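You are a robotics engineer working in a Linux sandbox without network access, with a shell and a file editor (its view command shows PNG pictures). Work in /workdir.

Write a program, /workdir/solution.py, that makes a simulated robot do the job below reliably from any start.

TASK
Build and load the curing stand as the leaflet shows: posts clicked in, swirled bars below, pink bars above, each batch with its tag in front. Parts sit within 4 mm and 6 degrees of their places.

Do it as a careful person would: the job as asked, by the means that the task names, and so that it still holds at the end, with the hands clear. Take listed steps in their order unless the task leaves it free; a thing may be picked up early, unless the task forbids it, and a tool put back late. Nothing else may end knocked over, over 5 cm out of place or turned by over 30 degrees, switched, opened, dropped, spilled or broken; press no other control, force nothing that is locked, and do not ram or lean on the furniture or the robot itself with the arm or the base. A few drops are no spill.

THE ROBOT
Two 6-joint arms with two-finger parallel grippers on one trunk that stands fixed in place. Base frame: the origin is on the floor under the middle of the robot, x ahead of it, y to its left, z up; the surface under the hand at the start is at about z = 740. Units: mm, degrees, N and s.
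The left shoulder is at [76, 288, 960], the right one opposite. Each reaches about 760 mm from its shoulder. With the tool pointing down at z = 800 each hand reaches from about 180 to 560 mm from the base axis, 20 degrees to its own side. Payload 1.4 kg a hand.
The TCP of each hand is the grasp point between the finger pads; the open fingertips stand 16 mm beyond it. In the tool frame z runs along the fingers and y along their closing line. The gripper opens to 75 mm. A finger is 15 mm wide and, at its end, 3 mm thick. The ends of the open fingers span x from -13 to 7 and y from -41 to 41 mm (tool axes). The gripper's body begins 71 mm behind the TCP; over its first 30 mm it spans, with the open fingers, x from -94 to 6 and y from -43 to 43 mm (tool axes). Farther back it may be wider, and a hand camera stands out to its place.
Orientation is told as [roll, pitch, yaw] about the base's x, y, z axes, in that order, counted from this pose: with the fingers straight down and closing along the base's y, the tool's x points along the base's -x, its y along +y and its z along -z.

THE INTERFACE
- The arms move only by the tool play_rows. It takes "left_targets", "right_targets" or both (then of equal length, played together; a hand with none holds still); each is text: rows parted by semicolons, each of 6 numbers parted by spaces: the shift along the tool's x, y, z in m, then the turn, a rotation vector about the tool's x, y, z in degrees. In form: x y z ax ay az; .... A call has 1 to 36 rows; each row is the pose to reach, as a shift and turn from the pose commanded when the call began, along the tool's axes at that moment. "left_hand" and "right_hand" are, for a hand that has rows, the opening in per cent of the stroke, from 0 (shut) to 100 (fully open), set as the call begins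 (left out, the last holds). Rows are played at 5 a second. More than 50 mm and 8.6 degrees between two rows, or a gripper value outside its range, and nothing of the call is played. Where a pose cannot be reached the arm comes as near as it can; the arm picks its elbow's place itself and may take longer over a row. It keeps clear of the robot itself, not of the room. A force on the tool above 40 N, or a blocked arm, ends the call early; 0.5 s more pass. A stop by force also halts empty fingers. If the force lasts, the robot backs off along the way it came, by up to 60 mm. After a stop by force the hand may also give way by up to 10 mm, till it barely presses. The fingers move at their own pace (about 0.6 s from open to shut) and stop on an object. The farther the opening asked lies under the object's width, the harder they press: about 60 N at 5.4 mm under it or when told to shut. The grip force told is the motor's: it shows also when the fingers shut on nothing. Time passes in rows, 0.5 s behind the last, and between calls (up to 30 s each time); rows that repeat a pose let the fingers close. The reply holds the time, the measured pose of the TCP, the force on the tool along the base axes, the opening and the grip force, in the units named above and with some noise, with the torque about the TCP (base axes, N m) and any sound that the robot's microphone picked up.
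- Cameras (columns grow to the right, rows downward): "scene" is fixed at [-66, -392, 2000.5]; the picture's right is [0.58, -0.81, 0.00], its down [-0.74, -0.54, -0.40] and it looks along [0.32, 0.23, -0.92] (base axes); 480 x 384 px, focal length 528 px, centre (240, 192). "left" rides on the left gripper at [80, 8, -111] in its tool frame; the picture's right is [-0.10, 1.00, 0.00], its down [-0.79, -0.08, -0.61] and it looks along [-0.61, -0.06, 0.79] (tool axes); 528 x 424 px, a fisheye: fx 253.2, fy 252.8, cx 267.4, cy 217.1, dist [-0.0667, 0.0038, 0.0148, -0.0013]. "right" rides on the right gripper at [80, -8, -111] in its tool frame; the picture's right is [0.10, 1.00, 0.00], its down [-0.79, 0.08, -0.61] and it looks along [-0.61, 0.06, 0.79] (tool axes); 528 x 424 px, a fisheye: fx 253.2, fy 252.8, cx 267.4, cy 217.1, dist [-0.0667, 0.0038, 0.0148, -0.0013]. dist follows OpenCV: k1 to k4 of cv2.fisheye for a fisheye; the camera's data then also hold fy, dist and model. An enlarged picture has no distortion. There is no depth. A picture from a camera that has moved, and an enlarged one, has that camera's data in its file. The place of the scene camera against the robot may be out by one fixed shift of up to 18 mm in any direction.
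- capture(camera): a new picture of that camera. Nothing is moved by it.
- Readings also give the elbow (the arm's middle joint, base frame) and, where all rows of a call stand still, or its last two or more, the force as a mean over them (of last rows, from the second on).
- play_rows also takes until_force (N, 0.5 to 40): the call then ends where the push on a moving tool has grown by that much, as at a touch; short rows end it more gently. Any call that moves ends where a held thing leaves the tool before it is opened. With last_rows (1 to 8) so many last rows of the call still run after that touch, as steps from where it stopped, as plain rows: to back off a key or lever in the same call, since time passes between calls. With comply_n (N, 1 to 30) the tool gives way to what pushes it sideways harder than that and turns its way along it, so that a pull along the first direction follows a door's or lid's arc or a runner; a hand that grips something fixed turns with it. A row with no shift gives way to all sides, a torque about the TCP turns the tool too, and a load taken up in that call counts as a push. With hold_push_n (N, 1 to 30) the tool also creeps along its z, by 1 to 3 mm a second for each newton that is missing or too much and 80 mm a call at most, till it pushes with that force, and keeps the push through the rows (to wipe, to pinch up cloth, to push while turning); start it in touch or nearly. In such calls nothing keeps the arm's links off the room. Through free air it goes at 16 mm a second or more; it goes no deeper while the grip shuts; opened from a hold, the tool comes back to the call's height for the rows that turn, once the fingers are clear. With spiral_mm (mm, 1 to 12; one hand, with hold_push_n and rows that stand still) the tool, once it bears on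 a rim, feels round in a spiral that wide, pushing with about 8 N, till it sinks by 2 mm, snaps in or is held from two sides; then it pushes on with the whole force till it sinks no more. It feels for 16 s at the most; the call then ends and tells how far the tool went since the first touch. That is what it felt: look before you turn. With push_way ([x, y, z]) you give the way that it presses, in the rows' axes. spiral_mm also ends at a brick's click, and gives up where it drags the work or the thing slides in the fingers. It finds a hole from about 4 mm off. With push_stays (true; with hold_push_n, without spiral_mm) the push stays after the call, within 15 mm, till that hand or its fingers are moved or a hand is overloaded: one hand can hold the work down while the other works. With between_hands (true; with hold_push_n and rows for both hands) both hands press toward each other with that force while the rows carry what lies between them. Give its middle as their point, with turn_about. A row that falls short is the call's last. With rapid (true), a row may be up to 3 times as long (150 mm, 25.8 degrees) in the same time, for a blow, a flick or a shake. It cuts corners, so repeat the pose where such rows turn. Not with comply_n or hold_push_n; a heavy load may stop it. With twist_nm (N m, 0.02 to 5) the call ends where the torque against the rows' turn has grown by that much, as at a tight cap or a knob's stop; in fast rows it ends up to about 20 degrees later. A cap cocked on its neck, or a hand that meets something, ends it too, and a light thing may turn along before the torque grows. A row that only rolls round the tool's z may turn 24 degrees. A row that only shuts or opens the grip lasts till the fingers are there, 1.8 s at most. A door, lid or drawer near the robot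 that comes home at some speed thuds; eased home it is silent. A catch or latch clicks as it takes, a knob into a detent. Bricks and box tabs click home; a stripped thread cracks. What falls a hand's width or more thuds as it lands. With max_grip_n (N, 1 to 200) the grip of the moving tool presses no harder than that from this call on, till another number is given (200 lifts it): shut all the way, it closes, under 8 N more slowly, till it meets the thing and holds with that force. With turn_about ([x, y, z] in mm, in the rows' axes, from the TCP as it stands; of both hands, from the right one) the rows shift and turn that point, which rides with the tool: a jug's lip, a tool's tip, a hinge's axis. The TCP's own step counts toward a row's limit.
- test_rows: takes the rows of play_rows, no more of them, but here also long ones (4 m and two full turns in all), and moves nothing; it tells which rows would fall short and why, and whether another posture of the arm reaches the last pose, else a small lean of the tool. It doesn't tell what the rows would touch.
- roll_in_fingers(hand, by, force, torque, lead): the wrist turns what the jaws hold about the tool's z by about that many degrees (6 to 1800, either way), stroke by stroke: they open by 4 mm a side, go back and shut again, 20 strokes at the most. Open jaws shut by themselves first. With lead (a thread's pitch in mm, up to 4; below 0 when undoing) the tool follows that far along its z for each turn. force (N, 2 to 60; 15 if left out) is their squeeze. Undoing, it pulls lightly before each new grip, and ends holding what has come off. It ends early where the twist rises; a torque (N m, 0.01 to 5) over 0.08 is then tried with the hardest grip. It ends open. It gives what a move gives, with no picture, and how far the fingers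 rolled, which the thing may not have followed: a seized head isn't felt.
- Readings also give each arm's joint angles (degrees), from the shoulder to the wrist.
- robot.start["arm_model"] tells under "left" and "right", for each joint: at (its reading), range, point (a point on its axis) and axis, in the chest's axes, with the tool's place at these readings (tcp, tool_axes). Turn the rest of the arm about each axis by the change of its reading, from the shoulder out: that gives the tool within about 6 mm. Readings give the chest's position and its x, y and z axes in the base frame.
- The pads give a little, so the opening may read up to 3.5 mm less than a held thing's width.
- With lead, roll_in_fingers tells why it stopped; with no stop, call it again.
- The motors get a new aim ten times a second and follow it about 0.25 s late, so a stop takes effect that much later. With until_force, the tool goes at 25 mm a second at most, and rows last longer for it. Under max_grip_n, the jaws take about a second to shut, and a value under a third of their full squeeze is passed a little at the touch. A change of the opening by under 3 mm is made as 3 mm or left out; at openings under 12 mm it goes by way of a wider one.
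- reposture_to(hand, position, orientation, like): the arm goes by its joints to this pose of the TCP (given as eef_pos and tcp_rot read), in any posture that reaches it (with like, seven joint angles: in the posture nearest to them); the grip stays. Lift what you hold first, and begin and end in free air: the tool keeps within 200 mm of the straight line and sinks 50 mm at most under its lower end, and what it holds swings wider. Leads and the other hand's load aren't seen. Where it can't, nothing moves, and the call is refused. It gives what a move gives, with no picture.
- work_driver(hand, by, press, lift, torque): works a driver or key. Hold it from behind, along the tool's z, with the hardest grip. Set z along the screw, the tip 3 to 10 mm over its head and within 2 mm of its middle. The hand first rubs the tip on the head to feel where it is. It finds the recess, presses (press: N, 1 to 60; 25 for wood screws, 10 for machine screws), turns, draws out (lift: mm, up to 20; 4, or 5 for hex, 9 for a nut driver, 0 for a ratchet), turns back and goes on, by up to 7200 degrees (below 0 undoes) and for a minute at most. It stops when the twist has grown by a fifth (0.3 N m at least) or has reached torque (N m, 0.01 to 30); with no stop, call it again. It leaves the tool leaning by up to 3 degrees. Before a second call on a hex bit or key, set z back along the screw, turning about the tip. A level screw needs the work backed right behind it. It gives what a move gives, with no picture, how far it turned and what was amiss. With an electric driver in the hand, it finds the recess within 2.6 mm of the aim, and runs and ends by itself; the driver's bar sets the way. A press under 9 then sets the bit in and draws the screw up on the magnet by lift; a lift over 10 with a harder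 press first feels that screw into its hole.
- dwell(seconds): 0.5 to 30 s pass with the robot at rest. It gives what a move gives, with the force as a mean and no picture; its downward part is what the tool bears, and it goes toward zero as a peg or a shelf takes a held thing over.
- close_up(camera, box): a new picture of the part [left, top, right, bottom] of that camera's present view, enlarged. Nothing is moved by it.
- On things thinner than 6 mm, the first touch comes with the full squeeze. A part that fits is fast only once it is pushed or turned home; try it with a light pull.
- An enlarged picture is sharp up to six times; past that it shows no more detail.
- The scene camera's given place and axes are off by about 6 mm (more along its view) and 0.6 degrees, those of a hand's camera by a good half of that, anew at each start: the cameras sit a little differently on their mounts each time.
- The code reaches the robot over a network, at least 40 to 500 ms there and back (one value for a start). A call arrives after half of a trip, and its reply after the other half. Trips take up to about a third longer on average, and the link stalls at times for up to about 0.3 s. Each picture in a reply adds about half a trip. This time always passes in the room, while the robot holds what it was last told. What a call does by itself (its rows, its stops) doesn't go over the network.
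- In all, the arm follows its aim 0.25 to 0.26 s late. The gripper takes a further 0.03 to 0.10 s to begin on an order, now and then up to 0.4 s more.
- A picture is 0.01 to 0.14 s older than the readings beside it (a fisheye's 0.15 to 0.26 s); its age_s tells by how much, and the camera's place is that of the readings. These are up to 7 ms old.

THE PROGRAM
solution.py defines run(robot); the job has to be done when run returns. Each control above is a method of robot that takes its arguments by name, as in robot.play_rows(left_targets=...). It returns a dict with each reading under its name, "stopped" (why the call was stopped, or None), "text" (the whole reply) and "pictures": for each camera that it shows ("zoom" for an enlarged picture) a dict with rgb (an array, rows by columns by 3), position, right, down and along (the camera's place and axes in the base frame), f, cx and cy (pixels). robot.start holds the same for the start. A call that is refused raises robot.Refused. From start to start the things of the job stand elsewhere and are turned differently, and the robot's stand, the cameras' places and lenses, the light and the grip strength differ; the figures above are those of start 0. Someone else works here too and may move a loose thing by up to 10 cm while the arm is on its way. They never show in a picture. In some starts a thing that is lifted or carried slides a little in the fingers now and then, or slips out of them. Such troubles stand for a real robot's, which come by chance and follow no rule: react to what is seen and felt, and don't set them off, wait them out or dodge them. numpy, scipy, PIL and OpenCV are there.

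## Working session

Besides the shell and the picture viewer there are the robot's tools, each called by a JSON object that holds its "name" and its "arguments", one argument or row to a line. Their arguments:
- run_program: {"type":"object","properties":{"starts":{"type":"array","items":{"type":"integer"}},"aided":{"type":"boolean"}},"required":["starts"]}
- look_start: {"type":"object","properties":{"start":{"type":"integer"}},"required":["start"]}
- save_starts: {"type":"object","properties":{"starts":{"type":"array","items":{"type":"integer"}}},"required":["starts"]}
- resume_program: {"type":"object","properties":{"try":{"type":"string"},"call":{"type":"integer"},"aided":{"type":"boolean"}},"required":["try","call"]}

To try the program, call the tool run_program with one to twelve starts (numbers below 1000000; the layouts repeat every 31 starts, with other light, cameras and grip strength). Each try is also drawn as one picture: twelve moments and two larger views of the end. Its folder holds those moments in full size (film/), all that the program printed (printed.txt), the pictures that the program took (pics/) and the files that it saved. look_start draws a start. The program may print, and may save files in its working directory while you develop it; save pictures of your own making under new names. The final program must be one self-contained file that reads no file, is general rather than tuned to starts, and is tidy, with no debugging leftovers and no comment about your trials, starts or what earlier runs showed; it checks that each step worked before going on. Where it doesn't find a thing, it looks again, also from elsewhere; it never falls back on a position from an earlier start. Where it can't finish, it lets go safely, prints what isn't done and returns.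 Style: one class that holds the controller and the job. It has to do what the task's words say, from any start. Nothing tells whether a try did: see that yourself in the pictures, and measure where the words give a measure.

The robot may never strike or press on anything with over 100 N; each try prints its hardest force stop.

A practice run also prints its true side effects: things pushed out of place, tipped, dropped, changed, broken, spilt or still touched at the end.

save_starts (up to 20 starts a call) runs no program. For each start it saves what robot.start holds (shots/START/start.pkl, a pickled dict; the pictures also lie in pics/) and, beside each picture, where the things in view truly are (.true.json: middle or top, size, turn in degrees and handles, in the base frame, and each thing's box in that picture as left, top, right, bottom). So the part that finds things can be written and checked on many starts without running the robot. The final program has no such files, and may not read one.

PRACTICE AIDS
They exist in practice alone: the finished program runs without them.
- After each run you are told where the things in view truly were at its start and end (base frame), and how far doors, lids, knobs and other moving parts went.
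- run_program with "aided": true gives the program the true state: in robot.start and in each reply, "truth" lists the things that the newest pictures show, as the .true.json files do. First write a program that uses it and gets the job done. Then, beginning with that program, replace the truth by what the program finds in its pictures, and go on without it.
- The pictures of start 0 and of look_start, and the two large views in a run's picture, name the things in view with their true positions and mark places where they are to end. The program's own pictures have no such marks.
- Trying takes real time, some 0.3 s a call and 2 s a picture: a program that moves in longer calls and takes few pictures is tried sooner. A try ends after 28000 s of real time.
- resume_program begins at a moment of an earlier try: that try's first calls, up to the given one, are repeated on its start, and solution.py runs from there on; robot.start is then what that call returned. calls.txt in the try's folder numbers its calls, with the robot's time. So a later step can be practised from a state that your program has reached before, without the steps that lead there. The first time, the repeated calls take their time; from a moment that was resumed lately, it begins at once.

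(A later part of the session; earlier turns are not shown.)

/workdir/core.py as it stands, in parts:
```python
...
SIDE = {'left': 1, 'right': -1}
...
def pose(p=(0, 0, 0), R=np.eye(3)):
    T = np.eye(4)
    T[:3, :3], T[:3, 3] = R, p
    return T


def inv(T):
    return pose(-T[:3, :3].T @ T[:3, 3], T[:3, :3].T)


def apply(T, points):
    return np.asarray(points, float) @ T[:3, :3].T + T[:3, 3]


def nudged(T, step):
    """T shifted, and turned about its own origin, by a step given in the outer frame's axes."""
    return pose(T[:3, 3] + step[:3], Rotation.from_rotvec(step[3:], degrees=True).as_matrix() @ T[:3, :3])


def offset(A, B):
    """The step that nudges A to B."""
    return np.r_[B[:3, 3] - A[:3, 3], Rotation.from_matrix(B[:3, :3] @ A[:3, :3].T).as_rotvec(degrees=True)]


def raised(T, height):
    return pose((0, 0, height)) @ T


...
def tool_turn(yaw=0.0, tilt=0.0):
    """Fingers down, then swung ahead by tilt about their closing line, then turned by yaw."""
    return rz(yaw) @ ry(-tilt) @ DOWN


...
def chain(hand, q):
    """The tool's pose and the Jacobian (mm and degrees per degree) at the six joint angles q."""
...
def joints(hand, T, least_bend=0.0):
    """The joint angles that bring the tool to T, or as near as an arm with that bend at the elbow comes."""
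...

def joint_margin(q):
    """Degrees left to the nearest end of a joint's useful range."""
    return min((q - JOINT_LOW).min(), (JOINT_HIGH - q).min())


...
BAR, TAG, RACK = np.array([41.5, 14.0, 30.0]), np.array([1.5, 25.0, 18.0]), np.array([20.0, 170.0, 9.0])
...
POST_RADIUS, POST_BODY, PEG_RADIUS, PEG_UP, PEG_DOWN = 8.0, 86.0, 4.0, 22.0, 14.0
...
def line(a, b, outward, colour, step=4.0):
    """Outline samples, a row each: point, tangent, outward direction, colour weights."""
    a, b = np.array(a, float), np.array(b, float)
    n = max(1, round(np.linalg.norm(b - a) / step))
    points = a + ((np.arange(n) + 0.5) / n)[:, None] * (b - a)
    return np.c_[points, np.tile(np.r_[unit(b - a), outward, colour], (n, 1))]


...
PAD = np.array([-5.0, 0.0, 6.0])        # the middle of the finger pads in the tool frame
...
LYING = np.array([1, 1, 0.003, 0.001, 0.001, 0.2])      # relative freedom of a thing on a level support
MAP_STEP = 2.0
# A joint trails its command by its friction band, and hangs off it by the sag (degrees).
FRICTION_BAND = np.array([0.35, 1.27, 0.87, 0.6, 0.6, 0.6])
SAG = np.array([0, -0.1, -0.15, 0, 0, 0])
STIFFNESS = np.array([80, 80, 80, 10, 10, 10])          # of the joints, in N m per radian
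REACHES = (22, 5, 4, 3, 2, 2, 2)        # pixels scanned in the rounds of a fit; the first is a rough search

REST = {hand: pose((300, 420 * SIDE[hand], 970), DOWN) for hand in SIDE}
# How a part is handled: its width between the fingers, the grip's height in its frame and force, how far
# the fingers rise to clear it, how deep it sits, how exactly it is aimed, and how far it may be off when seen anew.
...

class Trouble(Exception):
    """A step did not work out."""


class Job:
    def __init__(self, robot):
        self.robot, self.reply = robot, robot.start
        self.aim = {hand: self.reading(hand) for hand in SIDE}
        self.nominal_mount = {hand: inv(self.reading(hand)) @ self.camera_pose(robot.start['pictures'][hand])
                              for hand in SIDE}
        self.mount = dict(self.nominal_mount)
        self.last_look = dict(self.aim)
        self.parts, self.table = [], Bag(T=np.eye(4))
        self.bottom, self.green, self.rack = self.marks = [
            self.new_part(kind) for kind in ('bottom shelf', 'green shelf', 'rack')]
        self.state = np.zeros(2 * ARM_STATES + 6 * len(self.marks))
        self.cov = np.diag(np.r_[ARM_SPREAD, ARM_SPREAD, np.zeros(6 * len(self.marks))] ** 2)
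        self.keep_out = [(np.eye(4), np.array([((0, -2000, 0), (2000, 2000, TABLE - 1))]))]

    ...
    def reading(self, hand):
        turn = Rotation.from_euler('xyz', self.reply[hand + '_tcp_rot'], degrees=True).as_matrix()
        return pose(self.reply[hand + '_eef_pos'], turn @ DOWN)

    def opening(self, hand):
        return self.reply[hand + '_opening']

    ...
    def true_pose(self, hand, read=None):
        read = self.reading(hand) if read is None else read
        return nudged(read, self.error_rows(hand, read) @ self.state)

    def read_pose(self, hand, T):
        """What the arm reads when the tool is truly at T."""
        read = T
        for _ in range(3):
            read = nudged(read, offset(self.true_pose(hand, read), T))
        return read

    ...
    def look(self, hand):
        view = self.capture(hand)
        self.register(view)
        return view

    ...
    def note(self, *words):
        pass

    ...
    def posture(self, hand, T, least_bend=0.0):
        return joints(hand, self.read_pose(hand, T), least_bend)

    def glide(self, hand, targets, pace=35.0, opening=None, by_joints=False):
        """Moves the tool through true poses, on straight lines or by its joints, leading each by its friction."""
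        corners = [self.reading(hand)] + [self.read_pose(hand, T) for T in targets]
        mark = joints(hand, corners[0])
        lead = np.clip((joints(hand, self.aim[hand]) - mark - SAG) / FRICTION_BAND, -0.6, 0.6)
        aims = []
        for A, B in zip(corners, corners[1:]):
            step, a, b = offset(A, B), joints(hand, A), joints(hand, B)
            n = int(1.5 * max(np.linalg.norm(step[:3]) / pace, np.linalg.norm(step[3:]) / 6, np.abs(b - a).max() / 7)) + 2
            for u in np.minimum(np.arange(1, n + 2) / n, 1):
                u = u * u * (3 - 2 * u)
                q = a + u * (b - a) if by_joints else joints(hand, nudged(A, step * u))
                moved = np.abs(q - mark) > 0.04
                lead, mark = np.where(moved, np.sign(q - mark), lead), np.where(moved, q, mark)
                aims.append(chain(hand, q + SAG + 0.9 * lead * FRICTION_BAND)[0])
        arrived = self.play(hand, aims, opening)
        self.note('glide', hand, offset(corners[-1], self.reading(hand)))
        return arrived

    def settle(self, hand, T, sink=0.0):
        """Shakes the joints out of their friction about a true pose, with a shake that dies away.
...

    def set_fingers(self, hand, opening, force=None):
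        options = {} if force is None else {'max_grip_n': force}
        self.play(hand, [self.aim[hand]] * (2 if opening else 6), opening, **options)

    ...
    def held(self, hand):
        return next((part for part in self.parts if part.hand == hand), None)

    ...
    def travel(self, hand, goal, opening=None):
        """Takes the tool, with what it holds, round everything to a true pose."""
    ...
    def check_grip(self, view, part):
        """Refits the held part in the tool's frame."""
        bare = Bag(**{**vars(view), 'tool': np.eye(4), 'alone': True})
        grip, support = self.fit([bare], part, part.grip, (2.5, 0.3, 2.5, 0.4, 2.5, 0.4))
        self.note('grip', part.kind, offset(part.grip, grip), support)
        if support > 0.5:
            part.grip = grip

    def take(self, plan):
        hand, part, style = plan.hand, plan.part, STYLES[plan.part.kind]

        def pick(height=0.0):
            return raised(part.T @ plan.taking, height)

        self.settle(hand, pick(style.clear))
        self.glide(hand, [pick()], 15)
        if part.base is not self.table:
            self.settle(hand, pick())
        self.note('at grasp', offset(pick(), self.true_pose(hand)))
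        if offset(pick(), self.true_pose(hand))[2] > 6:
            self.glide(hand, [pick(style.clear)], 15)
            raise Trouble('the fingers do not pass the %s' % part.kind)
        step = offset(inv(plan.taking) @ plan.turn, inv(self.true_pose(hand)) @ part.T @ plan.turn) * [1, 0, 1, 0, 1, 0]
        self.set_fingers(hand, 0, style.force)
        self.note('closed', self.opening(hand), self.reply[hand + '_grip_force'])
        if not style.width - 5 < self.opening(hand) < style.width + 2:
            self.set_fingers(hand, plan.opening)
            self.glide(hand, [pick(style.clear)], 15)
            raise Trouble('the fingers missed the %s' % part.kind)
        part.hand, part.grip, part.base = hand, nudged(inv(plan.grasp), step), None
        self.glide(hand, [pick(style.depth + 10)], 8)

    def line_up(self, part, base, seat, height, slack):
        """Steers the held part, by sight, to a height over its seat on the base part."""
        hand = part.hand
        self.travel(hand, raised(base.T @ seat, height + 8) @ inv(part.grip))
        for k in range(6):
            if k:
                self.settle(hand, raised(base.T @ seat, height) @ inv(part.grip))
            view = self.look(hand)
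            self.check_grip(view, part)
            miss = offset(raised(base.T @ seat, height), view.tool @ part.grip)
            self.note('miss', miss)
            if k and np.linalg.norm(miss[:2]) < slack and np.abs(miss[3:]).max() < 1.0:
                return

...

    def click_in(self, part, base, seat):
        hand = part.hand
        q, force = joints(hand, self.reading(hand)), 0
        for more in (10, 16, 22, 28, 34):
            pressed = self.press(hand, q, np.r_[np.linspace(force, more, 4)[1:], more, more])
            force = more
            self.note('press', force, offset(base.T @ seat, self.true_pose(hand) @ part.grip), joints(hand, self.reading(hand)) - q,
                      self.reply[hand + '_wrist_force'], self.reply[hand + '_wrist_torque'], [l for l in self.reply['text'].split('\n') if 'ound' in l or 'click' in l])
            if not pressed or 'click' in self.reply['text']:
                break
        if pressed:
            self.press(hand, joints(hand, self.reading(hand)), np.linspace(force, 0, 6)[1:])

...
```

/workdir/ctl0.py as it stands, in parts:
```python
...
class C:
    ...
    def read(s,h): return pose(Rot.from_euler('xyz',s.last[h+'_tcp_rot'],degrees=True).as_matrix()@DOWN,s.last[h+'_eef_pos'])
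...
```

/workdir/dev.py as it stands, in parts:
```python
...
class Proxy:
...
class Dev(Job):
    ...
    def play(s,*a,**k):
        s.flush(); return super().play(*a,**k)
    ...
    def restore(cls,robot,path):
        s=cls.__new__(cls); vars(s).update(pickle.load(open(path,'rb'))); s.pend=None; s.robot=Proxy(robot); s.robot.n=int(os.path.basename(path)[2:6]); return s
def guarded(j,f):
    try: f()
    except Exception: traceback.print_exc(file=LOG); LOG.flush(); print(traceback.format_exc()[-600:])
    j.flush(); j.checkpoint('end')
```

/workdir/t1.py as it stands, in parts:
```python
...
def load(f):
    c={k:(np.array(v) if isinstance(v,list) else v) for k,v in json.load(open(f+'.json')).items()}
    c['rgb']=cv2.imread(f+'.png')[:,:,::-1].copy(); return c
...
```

```bash
cd /workdir && cat > an2.py <<'EOF'
import pickle,numpy as np,sys,glob
from core import *
np.set_printoptions(precision=2,suppress=True,linewidth=200)
ALL={}
for f in sorted(glob.glob('runs/%s_start*/D.pkl'%sys.argv[1])):
  D=pickle.load(open(f,'rb'))
  st=[i-4 for i,d in enumerate(D) if 'band' in d]+[len(D)]
  for a,b in zip(st,st[1:]):
    h=D[a]['h']; q0=D[b-1]['Q'][-1]; T0,J=chain(h,q0); print(h,'q0',q0.round(),'band',D[a+4]['band'])
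    A=[d for d in D[a:b] if d['tag'][0]=='amp']
    if a==st[2] or a==0:
      for x,y in zip(A[::2],A[1::2]): print('  amp',x['tag'][1:3],(y['qj']-x['qj'])/2,offset(x['T'],y['T'])[:3]/2)
    G=[d for d in D[a:b] if d['tag'][0]=='dither']; u=J[:3,1]/J[2,1]
    for v in sorted(set(d['tag'] for d in G)):
        e=np.array([offset(T0,d['T'])[:3] for d in G if d['tag']==v]); p=e-e[:,2:]*u
        ALL.setdefault(v,[]).append(np.r_[e.var(0,ddof=1),p.var(0,ddof=1)[:2]]); print('  ',v[1:],'mean',e.mean(0),'sd',e.std(0,ddof=1))
    K=[(p,d) for p,d in zip(D[a:b],D[a+1:b]) if d['tag'][0]=='kick' and len(d['Q'])==4]
    for p,d in K:
        e=offset(p['T'],d['T'])[:3]; ALL.setdefault('j2',[]).append(np.r_[e[2],(e-e[2]*u)[:2]]**2)
for v in ALL: print(v,np.sqrt(np.mean(ALL[v],0)))
EOF
python an2.py 024 | sed -e 's/\([ [-]\)0\.\([0-9]\)/\1.\2/g' -e 's/  */ /g'
```

```text
left q0 [-40. 48. 59. 62. 10. 39.] band [.4 1.42 .99 .87 .63 .67]
 amp (2.2, 2) [ .3 1.65 -.85 -.75 .35 .35] [ 5.9 -.35 -8.9 ]
 amp (1.5, 2) [ 0. .05 .1 -.45 .15 .1 ] [ 1.2 -.55 -.75]
 amp (5.5, 1) [ .4 1.4 -1.2 -1.3 .8 .95] [10.5 -1.95 -5.45]
 amp (4, 1) [ .45 1.8 -.75 -1.1 .45 .4 ] [ 7.5 -.15 -10.55]
 amp (3, 1) [ .05 .85 -.4 -.65 .35 .3 ] [ 3.55 -1.3 -4.6 ]
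 amp (2.2, 1) [ 0. .05 0. -.35 .15 .05] [ 1.4 -.5 -.35]
 (2.2, .7, 22, 2) mean [-1.45 1.02 -3.13] sd [.5 .51 .39]
 (2.2, .7, 34, 2) mean [-.92 .75 -2.16] sd [.5 .45 .76]
 (4, 1.5, 34, 1) mean [-1.9 .87 -3.06] sd [.75 .31 .37]
 (5.5, 1.3, 34, 1) mean [-3.9 1.9 -1.16] sd [.44 .44 1.33]
left q0 [-21. -0. 128. 34. 7. 20.] band [.33 .79 .97 .88 .73 .92]
 (2.2, .7, 22, 2) mean [-1.84 .05 -1.35] sd [.25 .38 .36]
 (2.2, .7, 34, 2) mean [-2.27 .38 -1.42] sd [.5 .5 .29]
 (4, 1.5, 34, 1) mean [-2.94 .45 -1.75] sd [.21 .38 .81]
 (5.5, 1.3, 34, 1) mean [-2.62 .45 -1.57] sd [.54 .43 .33]
right q0 [ 15. 23. 98. 44. -4. -15.] band [.38 1.27 .92 .72 .67 .63]
 amp (2.2, 2) [ .15 1.1 -.6 -.6 .3 .25] [ 3.7 2.8 -4.5]
 amp (1.5, 2) [-.05 .4 -.5 -.15 .15 .25] [ 2.7 .7 -.3]
 amp (5.5, 1) [ .5 1.35 -1.2 -.95 .85 .8 ] [ 7.1 7.15 -2.75]
 amp (4, 1) [ .25 1.55 -1.05 -.65 .5 .55] [ 5.55 4.5 -5.05]
 amp (3, 1) [ .05 .95 -.9 -.35 .4 .35] [ 4.9 2.3 -1.85]
 amp (2.2, 1) [ 0. -.05 .1 -.05 .05 0. ] [-.55 .1 -.15]
 (2.2, .7, 22, 2) mean [-1.25 -.08 -2.11] sd [.42 .43 .18]
 (2.2, .7, 34, 2) mean [-1.67 .02 -2.14] sd [.87 .35 .46]
 (4, 1.5, 34, 1) mean [-.82 -.13 -3.11] sd [.81 .22 .54]
 (5.5, 1.3, 34, 1) mean [-2.02 -.28 -2.64] sd [.64 .55 .36]
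right q0 [ 41. 50. 55. 64. -10. -40.] band [.4 1.39 .62 .82 .62 .52]
 (2.2, .7, 22, 2) mean [-1.65 -.99 -3.07] sd [.51 .6 .68]
 (2.2, .7, 34, 2) mean [-.85 -.52 -2.2 ] sd [.86 .63 .75]
 (4, 1.5, 34, 1) mean [-1.47 -.99 -3. ] sd [.75 .51 .42]
 (5.5, 1.3, 34, 1) mean [-2.67 -1.99 -3.02] sd [.99 .95 1.43]
left q0 [-40. 48. 59. 62. 10. 39.] band [.37 1.67 1.32 .5 .7 .67]
 amp (2.2, 2) [ .15 1.9 -1. -.55 .4 .55] [ 4.7 -1. -10.7]
 amp (1.5, 2) [-.05 .6 -1.2 .05 .2 .3 ] [ 3.65 -2.55 .6 ]
 amp (5.5, 1) [ .25 1.25 -.9 -.65 .95 1.05] [ 7.1 .1 -6.05]
 amp (4, 1) [ .35 2.35 -2.05 .05 .6 .4 ] [ 7.15 -.4 -9.35]
 amp (3, 1) [ 0. 1.6 -1.75 0. .2 .35] [ 4.75 -3.2 -4.85]
 amp (2.2, 1) [-.05 .55 -1.35 -.05 .1 .1 ] [ 4.25 -3.55 1.85]
 (2.2, .7, 22, 2) mean [-1.07 .7 -1.91] sd [1.85 1. 3.21]
 (2.2, .7, 34, 2) mean [-.45 -.18 -1.86] sd [1.34 .73 1.67]
 (4, 1.5, 34, 1) mean [-1.65 1.8 -4.38] sd [1.16 .75 1.08]
 (5.5, 1.3, 34, 1) mean [-.1 -.28 .64] sd [1.78 .39 3.34]
left q0 [-21. -0. 128. 34. 7. 20.] band [.38 .82 .87 .95 .73 .8 ]
 (2.2, .7, 22, 2) mean [-.24 .15 -.55] sd [.86 .4 .35]
 (2.2, .7, 34, 2) mean [-.84 .45 -.9 ] sd [.49 .43 .26]
 (4, 1.5, 34, 1) mean [-.84 -.15 -.72] sd [.49 .53 .47]
 (5.5, 1.3, 34, 1) mean [-1.34 1.03 -1.65] sd [1.15 .29 .87]
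right q0 [ 15. 23. 98. 44. -4. -15.] band [.48 1.29 1.12 .7 .75 .85]
 amp (2.2, 2) [ .2 1.25 -1. -.6 .45 .5 ] [ 5.6 3.95 -3.25]
 amp (1.5, 2) [-.05 .5 -.95 0. .15 .35] [4.45 1.2 .9 ]
 amp (5.5, 1) [ .55 1.1 -.9 -1. 1. 1.1 ] [ 5.95 7.45 -2.45]
 amp (4, 1) [ .45 1.25 -.55 -.95 .45 .65] [ 4.05 5.15 -5.3 ]
 amp (3, 1) [ 0. .95 -.8 -.5 .3 .5 ] [ 4.95 2.1 -2.35]
 amp (2.2, 1) [ .1 .2 -.45 0. 0. 0. ] [2.2 1.3 1. ]
 (2.2, .7, 22, 2) mean [-.32 -.16 -1.59] sd [1.07 .54 1.14]
 (2.2, .7, 34, 2) mean [-.87 .02 -1.46] sd [1.03 .53 1.07]
 (4, 1.5, 34, 1) mean [-2.47 -.38 -3.44] sd [.67 .35 1.07]
 (5.5, 1.3, 34, 1) mean [-.65 -.43 -3.11] sd [.99 .44 .57]
right q0 [ 41. 50. 55. 64. -10. -40.] band [.47 1.47 .79 .88 .82 .75]
 (2.2, .7, 22, 2) mean [-1.37 -.82 -4.32] sd [.82 .5 1.67]
 (2.2, .7, 34, 2) mean [-1. -.29 -3.1 ] sd [.29 .43 1.39]
 (4, 1.5, 34, 1) mean [-1.77 -.67 -3.8 ] sd [.76 1.43 1.32]
 (5.5, 1.3, 34, 1) mean [-2.4 .26 -8.47] sd [1.94 1.56 1.32]
('dither', 2.2, .7, 22, 2) [.92 .58 1.38 .77 .51]
('dither', 2.2, .7, 34, 2) [.8 .52 .96 .71 .51]
('dither', 4, 1.5, 34, 1) [.74 .67 .83 .67 .66]
('dither', 5.5, 1.3, 34, 1) [1.18 .75 1.5 1.18 .71]
j2 [13.97 .58 .36]
```

```bash
cd /workdir
cat > exp1.py <<'EOF'
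from dev import *
def fric(q): return np.array([.4,.0032*(20+264*np.sin(np.radians(q[1]))+252*np.sin(np.radians(q[1]+q[2]-13.8))),.95,.82,.7,.7])
def experiment(robot):
    j=Dev(robot); D=[]; rng=np.random.default_rng(int(robot.start['left_eef_pos'][0]*10))
    def qj(h):
        a=j.reply[h+'_joint angles']; s=SIDE[h]; return np.array([-s*a[0],a[1],a[3],a[4],s*(a[5]-90),s*a[6]])
    def rec(h,tag,Q):
        r=j.reply; D.append(dict(h=h,tag=tag,Q=np.array(Q),q=joints(h,j.reading(h)),qj=qj(h),F=np.r_[r[h+'_wrist_force'],r[h+'_wrist_torque']],t=r['t'],T=j.reading(h)))
    def cmd(h,tag,Q):
        j.play(h,[chain(h,q)[0] for q in Q]); rec(h,tag,Q)
    for h in SIDE: j.travel(h,REST[h])
    for h,p,tilt in (('left',(430,-10,880),15),('left',(330,200,880),20),('right',(430,-200,880),15),('right',(430,20,880),15)):
        T=pose(p,tool_turn(0,tilt)); j.travel(h,T); q0=joints(h,T)+SAG; b=fric(q0)
        cmd(h,('start',),[q0])
        for n,lo,hi in ((1,1.2,3.6),(2,.9,2.4)):
            for k in range(36):
                q=qj(h)+SAG; s=np.where(rng.random(6)<.5-np.clip((q-q0)*.7,-.5,.5),1,-1)
                a=rng.uniform(lo,hi,6)*s*(rng.random(6)<.75)*[1.4,1,1,1,1,1]
                cmd(h,('pulse',n,a),[q+a*b]*n+[q])
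    pickle.dump(D,open('D.pkl','wb'))
EOF
```

```text
(no output)
```

{"name": "run_program", "arguments": {
  "starts": [0,1,2]
}}

```text
start 0: the program ran to its end; ended at 389 s after 299 calls; force stops 0; side effects: none; picture: runs/025_start0/film.png
truly, at the start (base frame, mm): bottom slatted shelf middle [408.0, -118.0, 748.0], turned -92.0 degrees; green-ended shelf middle [243.0, -127.0, 748.0], turned -93.0 degrees; swirled soap bar middle [209.0, 144.0, 770.0], turned -111.0 degrees; swirled soap bar middle [273.0, 133.0, 770.0], turned -90.0 degrees; swirled soap bar middle [337.0, 144.0, 770.0], turned -81.0 degrees; swirled soap bar middle [403.0, 133.0, 770.0], turned -92.0 degrees; swirled soap bar middle [458.0, 150.0, 770.0], turned -94.0 degrees; swirled soap bar middle [528.0, 144.0, 770.0], turned -86.0 degrees; batch tag middle [538.0, 32.0, 764.0], turned -94.0 degrees; rose clay soap bar middle [210.0, -376.0, 770.0], turned -106.0 degrees; rose clay soap bar middle [267.0, -377.0, 770.0], turned -90.0 degrees; rose clay soap bar middle [330.0, -396.0, 770.0], turned -94.0 degrees; rose clay soap bar middle [389.0, -393.0, 770.0], turned -95.0 degrees; rose clay soap bar middle [450.0, -371.0, 770.0], turned -70.0 degrees; rose clay soap bar middle [523.0, -404.0, 770.0], turned -102.0 degrees; batch tag middle [520.0, -238.0, 764.0], turned -94.0 degrees
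truly, at the end (base frame, mm): bottom slatted shelf middle [408.0, -118.0, 748.0], turned -92.0 degrees; green-ended shelf middle [243.0, -127.0, 748.0], turned -93.0 degrees; swirled soap bar middle [209.0, 144.0, 770.0], turned -111.0 degrees; swirled soap bar middle [273.0, 133.0, 770.0], turned -90.0 degrees; swirled soap bar middle [337.0, 144.0, 770.0], turned -81.0 degrees; swirled soap bar middle [403.0, 133.0, 770.0], turned -92.0 degrees; swirled soap bar middle [458.0, 150.0, 770.0], turned -94.0 degrees; swirled soap bar middle [528.0, 144.0, 770.0], turned -86.0 degrees; batch tag middle [538.0, 32.0, 764.0], turned -94.0 degrees; rose clay soap bar middle [210.0, -376.0, 770.0], turned -106.0 degrees; rose clay soap bar middle [267.0, -377.0, 770.0], turned -90.0 degrees; rose clay soap bar middle [330.0, -396.0, 770.0], turned -94.0 degrees; rose clay soap bar middle [389.0, -393.0, 770.0], turned -95.0 degrees; rose clay soap bar middle [450.0, -371.0, 770.0], turned -70.0 degrees; rose clay soap bar middle [523.0, -404.0, 770.0], turned -102.0 degrees; batch tag middle [520.0, -238.0, 764.0], turned -94.0 degrees

start 1: the program ran to its end; ended at 415 s after 299 calls; force stops 0; side effects: none; picture: runs/025_start1/film.png
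truly, at the start (base frame, mm): bottom slatted shelf middle [462.0, 35.0, 748.0], turned -91.0 degrees; green-ended shelf middle [297.0, 43.0, 748.0], turned -89.0 degrees; swirled soap bar middle [253.0, 281.0, 770.0], turned -87.0 degrees; swirled soap bar middle [304.0, 302.0, 770.0], turned -84.0 degrees; swirled soap bar middle [357.0, 305.0, 770.0], turned -94.0 degrees; swirled soap bar middle [441.0, 302.0, 770.0], turned -87.0 degrees; swirled soap bar middle [513.0, 286.0, 770.0], turned -93.0 degrees; swirled soap bar middle [575.0, 265.0, 770.0], turned -69.0 degrees; batch tag middle [580.0, 168.0, 764.0], turned -89.0 degrees; rose clay soap bar middle [254.0, -215.0, 770.0], turned -79.0 degrees; rose clay soap bar middle [320.0, -257.0, 770.0], turned -110.0 degrees; rose clay soap bar middle [379.0, -214.0, 770.0], turned -92.0 degrees; rose clay soap bar middle [435.0, -237.0, 770.0], turned -80.0 degrees; rose clay soap bar middle [511.0, -218.0, 770.0], turned -85.0 degrees; rose clay soap bar middle [585.0, -241.0, 770.0], turned -98.0 degrees; batch tag middle [585.0, -102.0, 764.0], turned -89.0 degrees
truly, at the end (base frame, mm): bottom slatted shelf middle [462.0, 35.0, 748.0], turned -91.0 degrees; green-ended shelf middle [297.0, 43.0, 748.0], turned -89.0 degrees; swirled soap bar middle [253.0, 281.0, 770.0], turned -87.0 degrees; swirled soap bar middle [304.0, 302.0, 770.0], turned -84.0 degrees; swirled soap bar middle [357.0, 305.0, 770.0], turned -94.0 degrees; swirled soap bar middle [441.0, 302.0, 770.0], turned -87.0 degrees; swirled soap bar middle [513.0, 286.0, 770.0], turned -93.0 degrees; swirled soap bar middle [575.0, 265.0, 770.0], turned -69.0 degrees; batch tag middle [580.0, 168.0, 764.0], turned -89.0 degrees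; rose clay soap bar middle [254.0, -215.0, 770.0], turned -79.0 degrees; rose clay soap bar middle [320.0, -257.0, 770.0], turned -110.0 degrees; rose clay soap bar middle [379.0, -214.0, 770.0], turned -92.0 degrees; rose clay soap bar middle [435.0, -237.0, 770.0], turned -80.0 degrees; rose clay soap bar middle [511.0, -218.0, 770.0], turned -85.0 degrees; rose clay soap bar middle [585.0, -241.0, 770.0], turned -98.0 degrees; batch tag middle [585.0, -102.0, 764.0], turned -89.0 degrees

start 2: the program ran to its end; ended at 406 s after 299 calls; force stops 0; side effects: none; picture: runs/025_start2/film.png
truly, at the start (base frame, mm): bottom slatted shelf middle [415.0, -20.0, 748.0], turned -90.0 degrees; green-ended shelf middle [267.0, -7.0, 748.0], turned -90.0 degrees; swirled soap bar middle [199.0, 224.0, 770.0], turned -78.0 degrees; swirled soap bar middle [279.0, 245.0, 770.0], turned -85.0 degrees; swirled soap bar middle [339.0, 235.0, 770.0], turned -92.0 degrees; swirled soap bar middle [395.0, 262.0, 770.0], turned -81.0 degrees; swirled soap bar middle [450.0, 240.0, 770.0], turned -95.0 degrees; swirled soap bar middle [562.0, 241.0, 770.0], turned -77.0 degrees; batch tag middle [525.0, 100.0, 764.0], turned -87.0 degrees; rose clay soap bar middle [200.0, -275.0, 770.0], turned -95.0 degrees; rose clay soap bar middle [278.0, -255.0, 770.0], turned -85.0 degrees; rose clay soap bar middle [338.0, -300.0, 770.0], turned -92.0 degrees; rose clay soap bar middle [397.0, -304.0, 770.0], turned -86.0 degrees; rose clay soap bar middle [450.0, -297.0, 770.0], turned -87.0 degrees; rose clay soap bar middle [519.0, -273.0, 770.0], turned -93.0 degrees; batch tag middle [537.0, -170.0, 764.0], turned -87.0 degrees
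truly, at the end (base frame, mm): bottom slatted shelf middle [415.0, -20.0, 748.0], turned -90.0 degrees; green-ended shelf middle [267.0, -7.0, 748.0], turned -90.0 degrees; swirled soap bar middle [199.0, 224.0, 770.0], turned -78.0 degrees; swirled soap bar middle [279.0, 245.0, 770.0], turned -85.0 degrees; swirled soap bar middle [339.0, 235.0, 770.0], turned -92.0 degrees; swirled soap bar middle [395.0, 262.0, 770.0], turned -81.0 degrees; swirled soap bar middle [450.0, 240.0, 770.0], turned -95.0 degrees; swirled soap bar middle [562.0, 241.0, 770.0], turned -77.0 degrees; batch tag middle [525.0, 100.0, 764.0], turned -87.0 degrees; rose clay soap bar middle [200.0, -275.0, 770.0], turned -95.0 degrees; rose clay soap bar middle [278.0, -255.0, 770.0], turned -85.0 degrees; rose clay soap bar middle [338.0, -300.0, 770.0], turned -92.0 degrees; rose clay soap bar middle [397.0, -304.0, 770.0], turned -86.0 degrees; rose clay soap bar middle [450.0, -297.0, 770.0], turned -87.0 degrees; rose clay soap bar middle [519.0, -273.0, 770.0], turned -93.0 degrees; batch tag middle [537.0, -170.0, 764.0], turned -87.0 degrees
```

```bash
cd /workdir && cat > an2.py <<'EOF'
import pickle,numpy as np,sys,glob
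from core import *
np.set_printoptions(precision=2,suppress=True,linewidth=200)
R=[]
for fi,f in enumerate(sorted(glob.glob('runs/%s_start*/D.pkl'%sys.argv[1]))):
  D=pickle.load(open(f,'rb')); g=-1
  for d in D:
    T,J=chain(d['h'],d['qj']); W=np.diag(np.r_[[1/.08]*3,[1/.04]*3]); A=np.vstack([W@J,np.eye(6)/.04])
    d['qb']=d['qj']+np.linalg.lstsq(A,np.r_[W@offset(T,d['T']),np.zeros(6)],rcond=None)[0]
  for p,d in zip([None]+D,D):
    if d['tag'][0]=='start': g+=1; continue
    R.append((fi*4+g,d['tag'][1],d['tag'][2],d['qb']-p['qb']))
G=np.array([r[0] for r in R]); N=np.array([r[1] for r in R]); A=np.array([r[2] for r in R]); M=np.array([r[3] for r in R])
pickle.dump((G,N,A,M),open('pulses.pkl','wb'))
im=np.full((2*330,6*300,3),255,np.uint8)
cols=[tuple(int(v) for v in c) for c in np.random.default_rng(0).integers(0,220,(12,3))]
for n in (1,2):
  for j in range(6):
    x0,y0=j*300+150,(n-1)*330+165; cv2.line(im,(x0-145,y0),(x0+145,y0),(0,0,0)); 
    for v in range(-4,5): cv2.line(im,(x0+v*33,y0-160),(x0+v*33,y0+160),(220,220,220))
    for v in (-1,-.5,.5,1): cv2.line(im,(x0-145,int(y0-v*120)),(x0+145,int(y0-v*120)),(220,220,220))
    for g,a,m in zip(G[N==n],A[N==n,j],M[N==n,j]): cv2.circle(im,(int(x0+a*33),int(y0-np.clip(m,-1.35,1.35)*120)),2,cols[g],-1)
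cv2.imwrite('v/a.png',im)
for n in (1,2): print(n,'idle sd',[M[(N==n)&(A[:,j]==0),j].std().round(3) for j in range(6)])
EOF
python an2.py 025 | sed -e 's/np.float64//g'
```

```text
1 idle sd [(0.078), (0.105), (0.211), (0.087), (0.048), (0.042)]
2 idle sd [(0.08), (0.074), (0.142), (0.099), (0.048), (0.042)]
```

View /workdir/v/a.png

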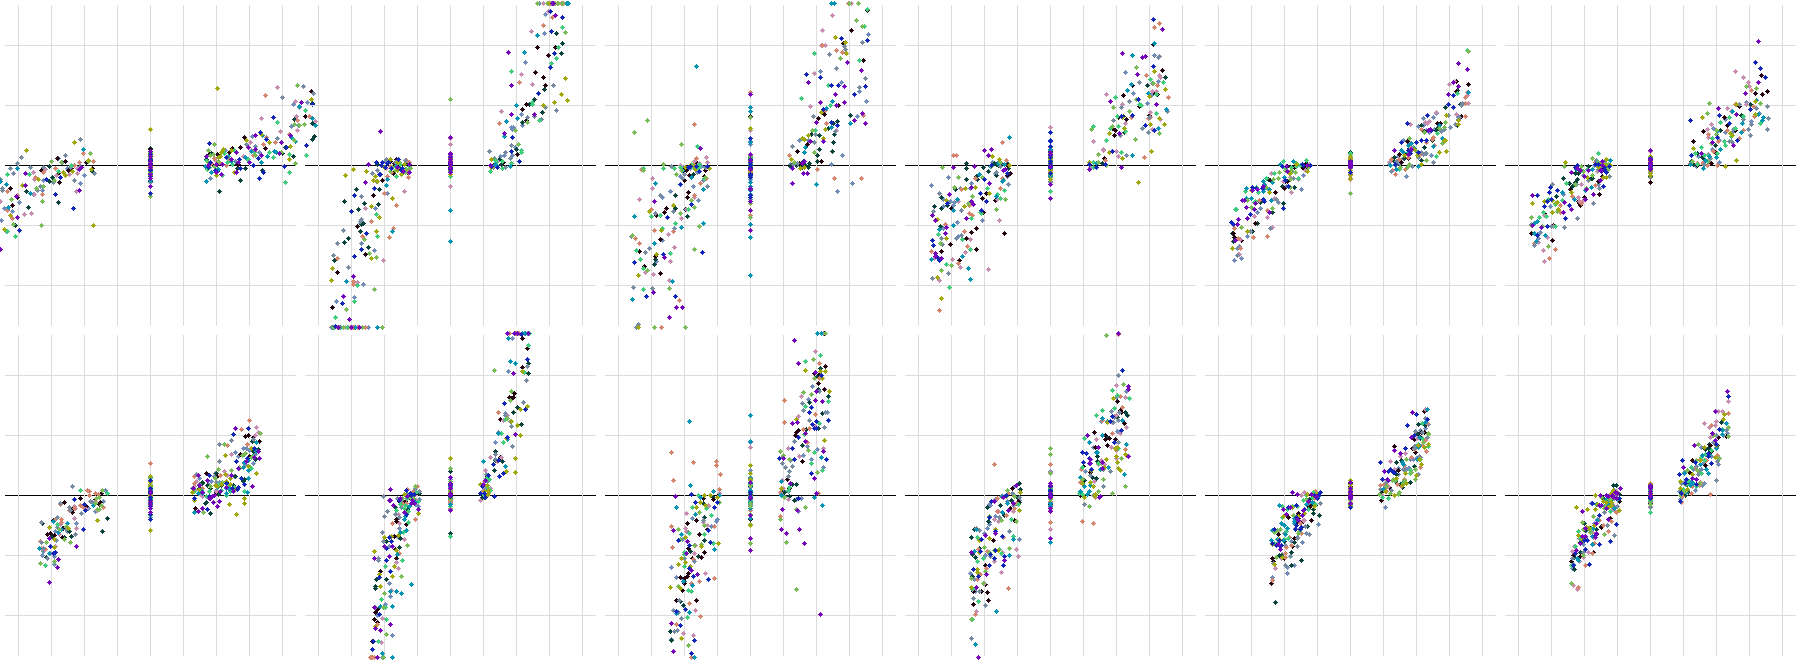

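```bash
cd /workdir && grep -c SHORT runs/022_start0/log.txt; grep -h SHORT runs/02*/log.txt | head -3 | cut -c1-330; cat > an3.py <<'EOF'
import pickle,numpy as np
from scipy.optimize import least_squares
np.set_printoptions(precision=2,suppress=True,linewidth=200)
G,N,A,M=pickle.load(open('pulses.pkl','rb'))
def model(p,a): 
    x=a-p[2]; return np.sign(x)*p[1]*np.maximum(np.abs(x)-p[0],0)*(a!=0)
for n in (1,2):
  s=N==n; P=[least_squares(lambda p:model(p,A[s,j])-M[s,j],[1.2,.5,0],loss='soft_l1',f_scale=.1).x for j in range(6)]
  X=np.array([model(P[j],A[s,j]) for j in range(6)]).T
  for j in range(6):
    k=np.linalg.lstsq(np.c_[X,A[s]],M[s,j],rcond=None)[0]; r=M[s,j]-X[:,j]; r2=M[s,j]-np.c_[X,A[s]]@k; small=(np.abs(X[:,j])<.25)&(A[s,j]!=0)
    print(n,j,P[j],'sd',r.std().round(2),r[small].std().round(2),'coupled',r2.std().round(2),k[:6])
for j in (1,2,3,4):
  print(j,np.array([least_squares(lambda p:model([p[0],[0,.8,.45,.3,.3][j],p[1]],A[(N==1)&(G==g),j])-M[(N==1)&(G==g),j],[1.2,0]).x for g in range(12)]).T)
EOF
python an3.py | sed -e 's/\([ [-]\)0\.\([0-9]\)/\1.\2/g' -e 's/  */ /g'
```

```text
0
27 71 SHORT 20 ["right hand out of reach, approached as far as the arm can: row 1 (row 1: the arm would meet the robot's body; short by 9.0 mm and 1.0 degrees)"]
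28 72 SHORT 6 ["right hand out of reach, approached as far as the arm can: row 1 (row 1: the arm would meet the robot's body; short by 7.0 mm and 0.0 degrees)"]
1 0 [2.44 .17 .13] sd .13 .12 coupled .13 [ .87 -0. -.01 .07 0. .06]
1 1 [ 1.78 .86 -.09] sd .37 .23 coupled .35 [ .01 .92 0. -.04 -.02 .15]
1 2 [ 1.45 .45 -.08] sd .34 .25 coupled .33 [ .1 -.05 .76 .09 -.01 -.07]
1 3 [ 1.12 .28 -.11] sd .2 .17 coupled .2 [-.01 .01 .04 .88 -.15 -.01]
1 4 [ 1.49 .27 -.03] sd .11 .09 coupled .1 [-.16 .01 -.02 -.14 1. .1 ]
1 5 [ 1.3 .25 -.1 ] sd .12 .11 coupled .11 [-.09 .01 -.02 -.17 .02 .97]
2 0 [1.63 .25 .16] sd .11 .12 coupled .11 [ .89 -0. -.02 -.04 0. .07]
2 1 [ 1.14 .98 -.09] sd .26 .14 coupled .26 [ .06 1.01 -.09 .1 .15 -.01]
2 2 [ .89 .6 -.01] sd .33 .22 coupled .32 [.17 .09 .78 .1 .12 .07]
2 3 [ .86 .46 -.03] sd .21 .19 coupled .2 [-.09 -.05 .08 .9 -.04 0. ]
2 4 [ .93 .35 -0. ] sd .11 .1 coupled .11 [ .15 -.01 .01 -.02 .93 .11]
2 5 [ .96 .4 -.07] sd .1 .1 coupled .1 [-.13 -.02 .06 .01 -.16 .93]
1 [[ 1.49 2.12 1.86 1.08 1.22 2.29 1.78 1.26 1.22 2.35 1.94 1.39]
 [-.07 -.14 -.06 -.05 -.21 -.04 .24 .11 -.05 -.02 -.12 -.25]]
2 [[ 1.75 1.57 1.39 .84 1.4 1.42 1.28 1.19 1.11 1.33 1.18 1.09]
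 [ .37 .29 -.16 -.61 -.08 -.18 -.43 -.42 -.4 -.11 .01 .5 ]]
3 [[ 1.22 1.63 .8 .75 1.19 1.19 .85 1.02 1.27 1.49 1.18 1.09]
 [-.64 -.5 .1 .44 -.11 .01 .2 -.07 -.22 .19 -.06 -.59]]
4 [[ 1.33 1.47 1.45 1.24 1.47 1.48 1.79 1.81 1.65 1.88 1.55 1.48]
 [ .23 .11 -.07 0. .19 .34 -.32 -.14 -.03 .27 -.21 -.37]]
```

```bash
cd /workdir
python - <<'EOF'
import re
def sub(path,a,b,cnt=1):
    s=open(path).read(); assert s.count(a)>=1,(path,a); open(path,'w').write(s.replace(a,b) if cnt==0 else s.replace(a,b,cnt))
def between(path,a,b,new):
    s=open(path).read(); i=s.index(a); k=s.index(b,i); open(path,'w').write(s[:i]+new+s[k:])
open('ed.py','w').write('''def sub(path,a,b,cnt=1):
    path='/workdir/parts/'+path
    s=open(path).read(); assert s.count(a)>=1,(path,a); open(path,'w').write(s.replace(a,b) if cnt==0 else s.replace(a,b,cnt))
def between(path,a,b,new):
    path='/workdir/parts/'+path
    s=open(path).read(); i=s.index(a); k=s.index(b,i) if b else len(s); open(path,'w').write(s[:i]+new+s[k:])
A,B,C,D,E,F='a_geometry.py b_models.py c_seeing.py d_moving.py e_job.py f_job.py'.split()
''')
EOF
python - <<'EOF'
from ed import *
sub(A,'''def joint_margin(q):''','''def friction(q):
    """Degrees by which each joint trails its command; the shoulder's share grows with its load."""
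    reach = 20 + 264 * np.sin(np.radians(q[1])) + 252 * np.sin(np.radians(q[1] + q[2] - 14))
    return np.array([0.45, 0.25 + 0.0026 * reach, 0.9, 0.78, 0.68, 0.68])


def joint_margin(q):''')
between(C,'# A joint trails its command','REACHES =','''STIFFNESS = np.array([80, 80, 80, 12, 12, 12])          # of the joints, in N m per radian
PULSE_GAIN = 0.6        # a pulse moves a joint by this share of what it asks beyond the friction
PULSE_SCATTER = np.array([0.14, 0.15, 0.2, 0.11, 0.08, 0.08])
''')
between(C,'# How a part is handled','class Trouble','''# How a part is handled: its width between the fingers, its weight, the grip's height in its frame and force, how far
# the fingers rise to clear it, how deep it sits, how far its underside lies below its origin, the room wanted round the
# fingers, the miss allowed over its seat, the mm that a degree of miss counts for, and how far it may be off when seen anew.
BAR_STYLE = Bag(width=28, weight=1.3, height=13, force=30, clear=42, depth=9, foot=BAR[2], room=4, slack=0.9,
                levers=(0.35, 0.4, 0.7), spread=2.5 * LYING * [1, 1, 100, 100, 100, 4])
TAG_STYLE = Bag(width=50, weight=0, height=13, force=15, clear=34, depth=12, foot=TAG[2], room=2.5, slack=0.4,
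                levers=(0.2, 0.15, 0.45), spread=(1.5, 1.5, 0.7, 0.3, 3, 1.5))
STYLES = {'swirled bar': BAR_STYLE, 'pink bar': BAR_STYLE, 'swirl tag': TAG_STYLE, 'rose tag': TAG_STYLE,
          'post': Bag(width=16, weight=0.15, height=POST_BODY - 18, force=200, clear=60, depth=PEG_DOWN, foot=PEG_DOWN, room=4,
                      slack=0.4, levers=(0.25, 0.25, 0.03), spread=(1.5, 1.5, 0.5, 1, 1, 0.01)),
          'green shelf': Bag(width=16, weight=2.0, height=14, force=200, clear=30, depth=PEG_UP, foot=0, room=1.5, slack=0.6,
                             levers=(0.8, 0.4, 2.5), spread=None)}
HOVER = 4.0


''')
sub(C,'''        self.last_look = dict(self.aim)
''','''        self.last_look = dict(self.aim)
        self.bias = {hand: np.array([0, -0.2, -0.25, 0, 0, 0]) for hand in SIDE}
        self.stickiness = {hand: np.array([0.15, 0.05, 0, 0, 0, 0]) for hand in SIDE}
''')
sub(C,'''    def opening(self, hand):''','''    def angles(self, hand):
        swing, lift, _, elbow, pitch, sway, roll = self.reply[hand + '_joint angles']
        return np.array([-SIDE[hand] * swing, lift, elbow, pitch, SIDE[hand] * (sway - 90), SIDE[hand] * roll])

    def opening(self, hand):''')
between(D,'    def glide(','    def set_fingers','''    def aim_for(self, hand, q, lead=0.0, push=0.0):
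        """The command under which the arm, with its load, rests at q and pushes down so hard, led by some degrees."""
        part = self.held(hand)
        give = np.degrees(np.degrees(chain(hand, q)[1][2]) / 1000 / STIFFNESS)
        return chain(hand, q + self.bias[hand] + lead + give * ((STYLES[part.kind].weight if part else 0) - push))[0]

    def glide(self, hand, targets, pace=35.0, opening=None, by_joints=False):
        """Moves the tool through true poses, on straight lines or by its joints, leading each by its friction."""
        corners = [self.reading(hand)] + [self.read_pose(hand, T) for T in targets]
        mark, sense, aims = joints(hand, corners[0]), np.zeros(6), []
        for A, B in zip(corners, corners[1:]):
            step, a, b = offset(A, B), joints(hand, A), joints(hand, B)
            n = int(1.5 * max(np.linalg.norm(step[:3]) / pace, np.linalg.norm(step[3:]) / 6, np.abs(b - a).max() / 7)) + 2
            for u in np.minimum(np.arange(1, n + 2) / n, 1):
                u = u * u * (3 - 2 * u)
                q = a + u * (b - a) if by_joints else joints(hand, nudged(A, step * u))
                moved = np.abs(q - mark) > 0.06
                sense, mark = np.where(moved, np.sign(q - mark), sense), np.where(moved, q, mark)
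                aims.append(self.aim_for(hand, q, sense * friction(q)))
        arrived = self.play(hand, aims, opening)
        self.note('glide', hand, offset(corners[-1], self.reading(hand)))
        return arrived

    def misses(self, hand, goal, tip, levers, swing):
        """The weighted miss of a point of the tool from its place in the read pose goal, and the joints' effect on it.

        With swing a miss along the arc that the shoulder alone would describe counts for little."""
        now = self.reading(hand)
        weights = np.eye(6)
        weights[:3, 3:] = np.radians(np.cross(now[:3, :3] @ tip, np.eye(3)))
        J = chain(hand, self.angles(hand))[1]
        arc = weights[:3] @ J[:, 1]
        weights[:2] -= swing * np.outer(arc[:2] / arc[2], weights[2])
        weights *= np.r_[1, 1, 0.15 if swing else 0.45, levers][:, None]
        return weights @ offset(now, goal), weights @ J

    def trim(self, hand, T, slack, tip=PAD, levers=(0.3, 0.3, 0.5), swing=False, pulses=14):
        """Nudges the joints with short pulses, after which friction holds them, until the tool is at a true pose."""
        goal, trace = self.read_pose(hand, T), []
        for _ in range(pulses):
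            miss, J = self.misses(hand, goal, tip, levers, swing)
            trace.append(np.linalg.norm(miss))
            if np.linalg.norm(miss) < slack:
                break
            choices = []
            for used in islice(product((0, 1), repeat=6), 1, None):
                cost = 0.1 * (J ** 2).sum(0)
                step = np.linalg.solve((J * used).T @ (J * used) + np.diag(cost), (J * used).T @ miss)
                choices.append((((miss - J @ step) ** 2).sum() + ((J * used * PULSE_SCATTER) ** 2).sum() + cost @ step ** 2, step))
            step, q = min(choices, key=lambda choice: choice[0])[1], self.angles(hand)
            pulse = np.sign(step) * (friction(q) + self.stickiness[hand]) + step / PULSE_GAIN
            if not self.play(hand, [self.aim_for(hand, q, pulse)] * 2 + [self.aim_for(hand, q + step)]):
                break
            lack = np.clip((q + step - self.angles(hand)) / PULSE_GAIN, -0.5, 0.5) * (step != 0) / (1 + np.abs(step))
            self.bias[hand] = self.bias[hand] + 0.25 * lack
            self.stickiness[hand] = np.clip(self.stickiness[hand] + 0.25 * lack * np.sign(step), -0.4, 0.6)
        self.note('trim', hand, trace, offset(goal, self.reading(hand)), 'bias', self.bias[hand], self.stickiness[hand])

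    def swung(self, hand, T, height):
        """The true pose that lies so much higher than T by a turn of the shoulder alone."""
        q = self.posture(hand, T)
        return self.true_pose(hand, chain(hand, q + np.eye(6)[1] * height / chain(hand, q)[1][2, 1])[0])

    def swing(self, hand, height):
        """Raises or lowers the tool by the shoulder alone: friction holds the other joints, so the way is exact."""
        q = self.angles(hand)
        turn = np.eye(6)[1] * height / chain(hand, q)[1][2, 1]
        lead = np.sign(turn) * friction(q)
        return self.play(hand, [self.aim_for(hand, q, lead + u * turn) for u in (0.3, 0.55, 0.75, 0.9, 1, 1)])

    def press(self, hand, q, forces):
        """Pushes straight down from the posture q with one force after the other."""
        return self.play(hand, [self.aim_for(hand, q, push=force) for force in forces])

''')
sub(F,'''        self.settle(hand, pick(style.clear))
        self.glide(hand, [pick()], 15)
        if part.base is not self.table:
            self.settle(hand, pick())
''','''        self.trim(hand, pick(style.clear), 1.5)
        self.glide(hand, [pick()], 15)
        self.trim(hand, pick(), 1.2, pulses=5)
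''')
between(F,'    def line_up(','    def click_in','''    def line_up(self, part, base, seat):
        """Steers the held part, by sight, to where the shoulder alone would swing it into the mouth of its seat."""
        hand, style = part.hand, STYLES[part.kind]

        def hover():
            return self.swung(hand, raised(base.T @ seat, style.depth) @ inv(part.grip), HOVER)

        self.travel(hand, raised(hover(), 6))
        for k in range(7):
            self.check_grip(self.look(hand), part)
            tip = apply(part.grip, (0, 0, -style.foot))
            miss = self.misses(hand, self.read_pose(hand, hover()), tip, style.levers, True)[0]
            self.note('miss', miss)
            if k and np.linalg.norm(miss) < 1.3 * style.slack:
                return
            self.trim(hand, hover(), style.slack, tip, style.levers, True)

    def put(self, part, base, seat):
        hand, style = part.hand, STYLES[part.kind]

        def miss():
            return offset(base.T @ seat, self.true_pose(hand) @ part.grip)

        for _ in range(4):
            self.line_up(part, base, seat)
            self.swing(hand, style.depth - 7 - miss()[2])
            self.note('in', miss(), self.reply[hand + '_wrist_force'])
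            if miss()[2] < style.depth - 3:
                self.glide(hand, [raised(base.T @ seat, -3) @ inv(part.grip)], 6)
                self.note('down', miss(), self.reply[hand + '_wrist_force'], self.reply['text'].count('click'))
                if miss()[2] < style.depth / 2:
                    return
            self.glide(hand, [raised(self.true_pose(hand), style.depth + 8 - miss()[2])], 10)
        raise Trouble('the %s does not go in' % part.kind)

''')
sub(F,"q, force = joints(hand, self.reading(hand)), 0","q, force = self.angles(hand), 0")
sub(F,"self.press(hand, joints(hand, self.reading(hand)), np","self.press(hand, self.angles(hand), np")
s=open('dev.py').read()
s=s.replace("s.pend=None; s.robot=Proxy(robot);","s.pend=None; s.robot=Proxy(robot); s.defaults();")
s=s.replace("def guarded","""    def defaults(s):
        for k,v in dict(bias={hand: np.array([0, -0.2, -0.25, 0, 0, 0]) for hand in SIDE},stickiness={hand: np.array([0.15, 0.05, 0, 0, 0, 0]) for hand in SIDE}).items():
            if not hasattr(s,k): setattr(s,k,v)
def guarded""")
open('dev.py','w').write(s)
EOF
sh build.sh; grep -n "SAG\|FRICTION_BAND\|settle" core.py dry.py; cat > solution.py <<'EOF'
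import sys
sys.path.insert(0,'/workdir')
from dev import *
def run(robot):
    j=Dev(robot); guarded(j,j.work)
EOF
cat dry.py | head -60; python - <<'EOF'
from core import *
# check the tip rows: displacement of tip = dp + w x r
r=np.array([1.,2,30]); w=np.array([.3,.2,.1]); print(np.radians(np.cross(r,np.eye(3)))@w, np.radians(np.cross(w,r)))
EOF
```

```text
dry.py:18:    def settle(s,h,T,sink=0):
"""kinematic dry run: no vision, perfect arm"""
from off import *
import sys
class Dry(Job):
    def __init__(s,lay,verbose=True):
        st=pickle.load(open('/workdir/shots/0/start.pkl','rb')); super().__init__(Bag(start=st)); s.log=[]; s.verbose=verbose
        for h in SIDE: setread(s,h,REST[h]); s.reply[h+'_grip_force']=0
        s.reply['text']='click'
        s.bottom.T,s.green.T,s.rack.T=lay['bottom'],lay['green'],lay['rack']
        for y in RACK_POSTS: s.set_in(s.new_part('post'),s.rack,pose((0,y,RACK[2])))
        for k,T in lay['bars']: s.set_in(s.new_part(k),s.table,T)
        for k,y in (('swirl tag',135),('rose tag',-135)): s.set_in(s.new_part(k),s.rack,pose((0,y,15)))
        s.fence()
    def note(s,*w):
        if w[0]=='plan': s.log.append('%s%d%s t%.0f%s%s%s'%(w[1][:2],w[2],w[3][0].upper(),w[8],' l%d'%w[10] if w[10] else '','@%d,%d,%d'%tuple(np.round(w[12])) if abs(w[12][:2]).max()>1 or w[1].endswith('bar') and w[12][2]>14 else '','!!' if w[-1]<2 else '!' if w[-1]<3 else ''))
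    def glide(s,h,Ts,pace=0,opening=None,by_joints=False):
        setread(s,h,Ts[-1],opening or s.opening(h)); return True
    def settle(s,h,T,sink=0):
        return s.glide(h,[raised(T,-max(sink-4,0))])
    def press(s,*a): return True
    def set_fingers(s,h,o,f=None): s.reply[h+'_opening']=o or STYLES[s.cur.kind].width
    def take(s,plan): s.cur=plan.part; super().take(plan)
    def look(s,h): return Bag(tool=s.true_pose(h))
    def follow(s,*a): return True
    def check_grip(s,*a): pass
    def fit(s,v,p,T,sp): return T,1
def layout(n,shift=(0,0)):
    t=all_truth(n); L={'bars':[]}; S=np.r_[shift,0]
    for x in t:
        T=pose(np.array(x['centre'])+S,rz(x['yaw']+90))
        if 'shelf' in x['name']: L['bottom' if 'bottom' in x['name'] else 'green']=T@pose((8.5,0,-8))
        elif 'bar' in x['name']: L['bars'].append(('swirled bar' if 'swirl' in x['name'] else 'pink bar',T@pose(R=rz(90))))
    tags=[x for x in t if 'tag' in x['name']]
    L['rack']=pose(np.mean([x['centre'] for x in tags],0)-[0,0,15]+S,rz(tags[0]['yaw']+90))
    return L
if __name__=='__main__':
    for n in map(int,sys.argv[1:]):
        j=Dry(layout(n)); t=time.time()
        try: j.build(); r='OK'
        except Trouble as e: r='FAIL %s (%s)'%(e,[f.name for f in __import__('traceback').extract_tb(e.__traceback__)][2:])
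        print(n,r,'%.0fs'%(time.time()-t),' | '.join(j.log),flush=True)
[ 0.1012291  -0.1553343   0.00698132] [ 0.1012291  -0.1553343   0.00698132]
```

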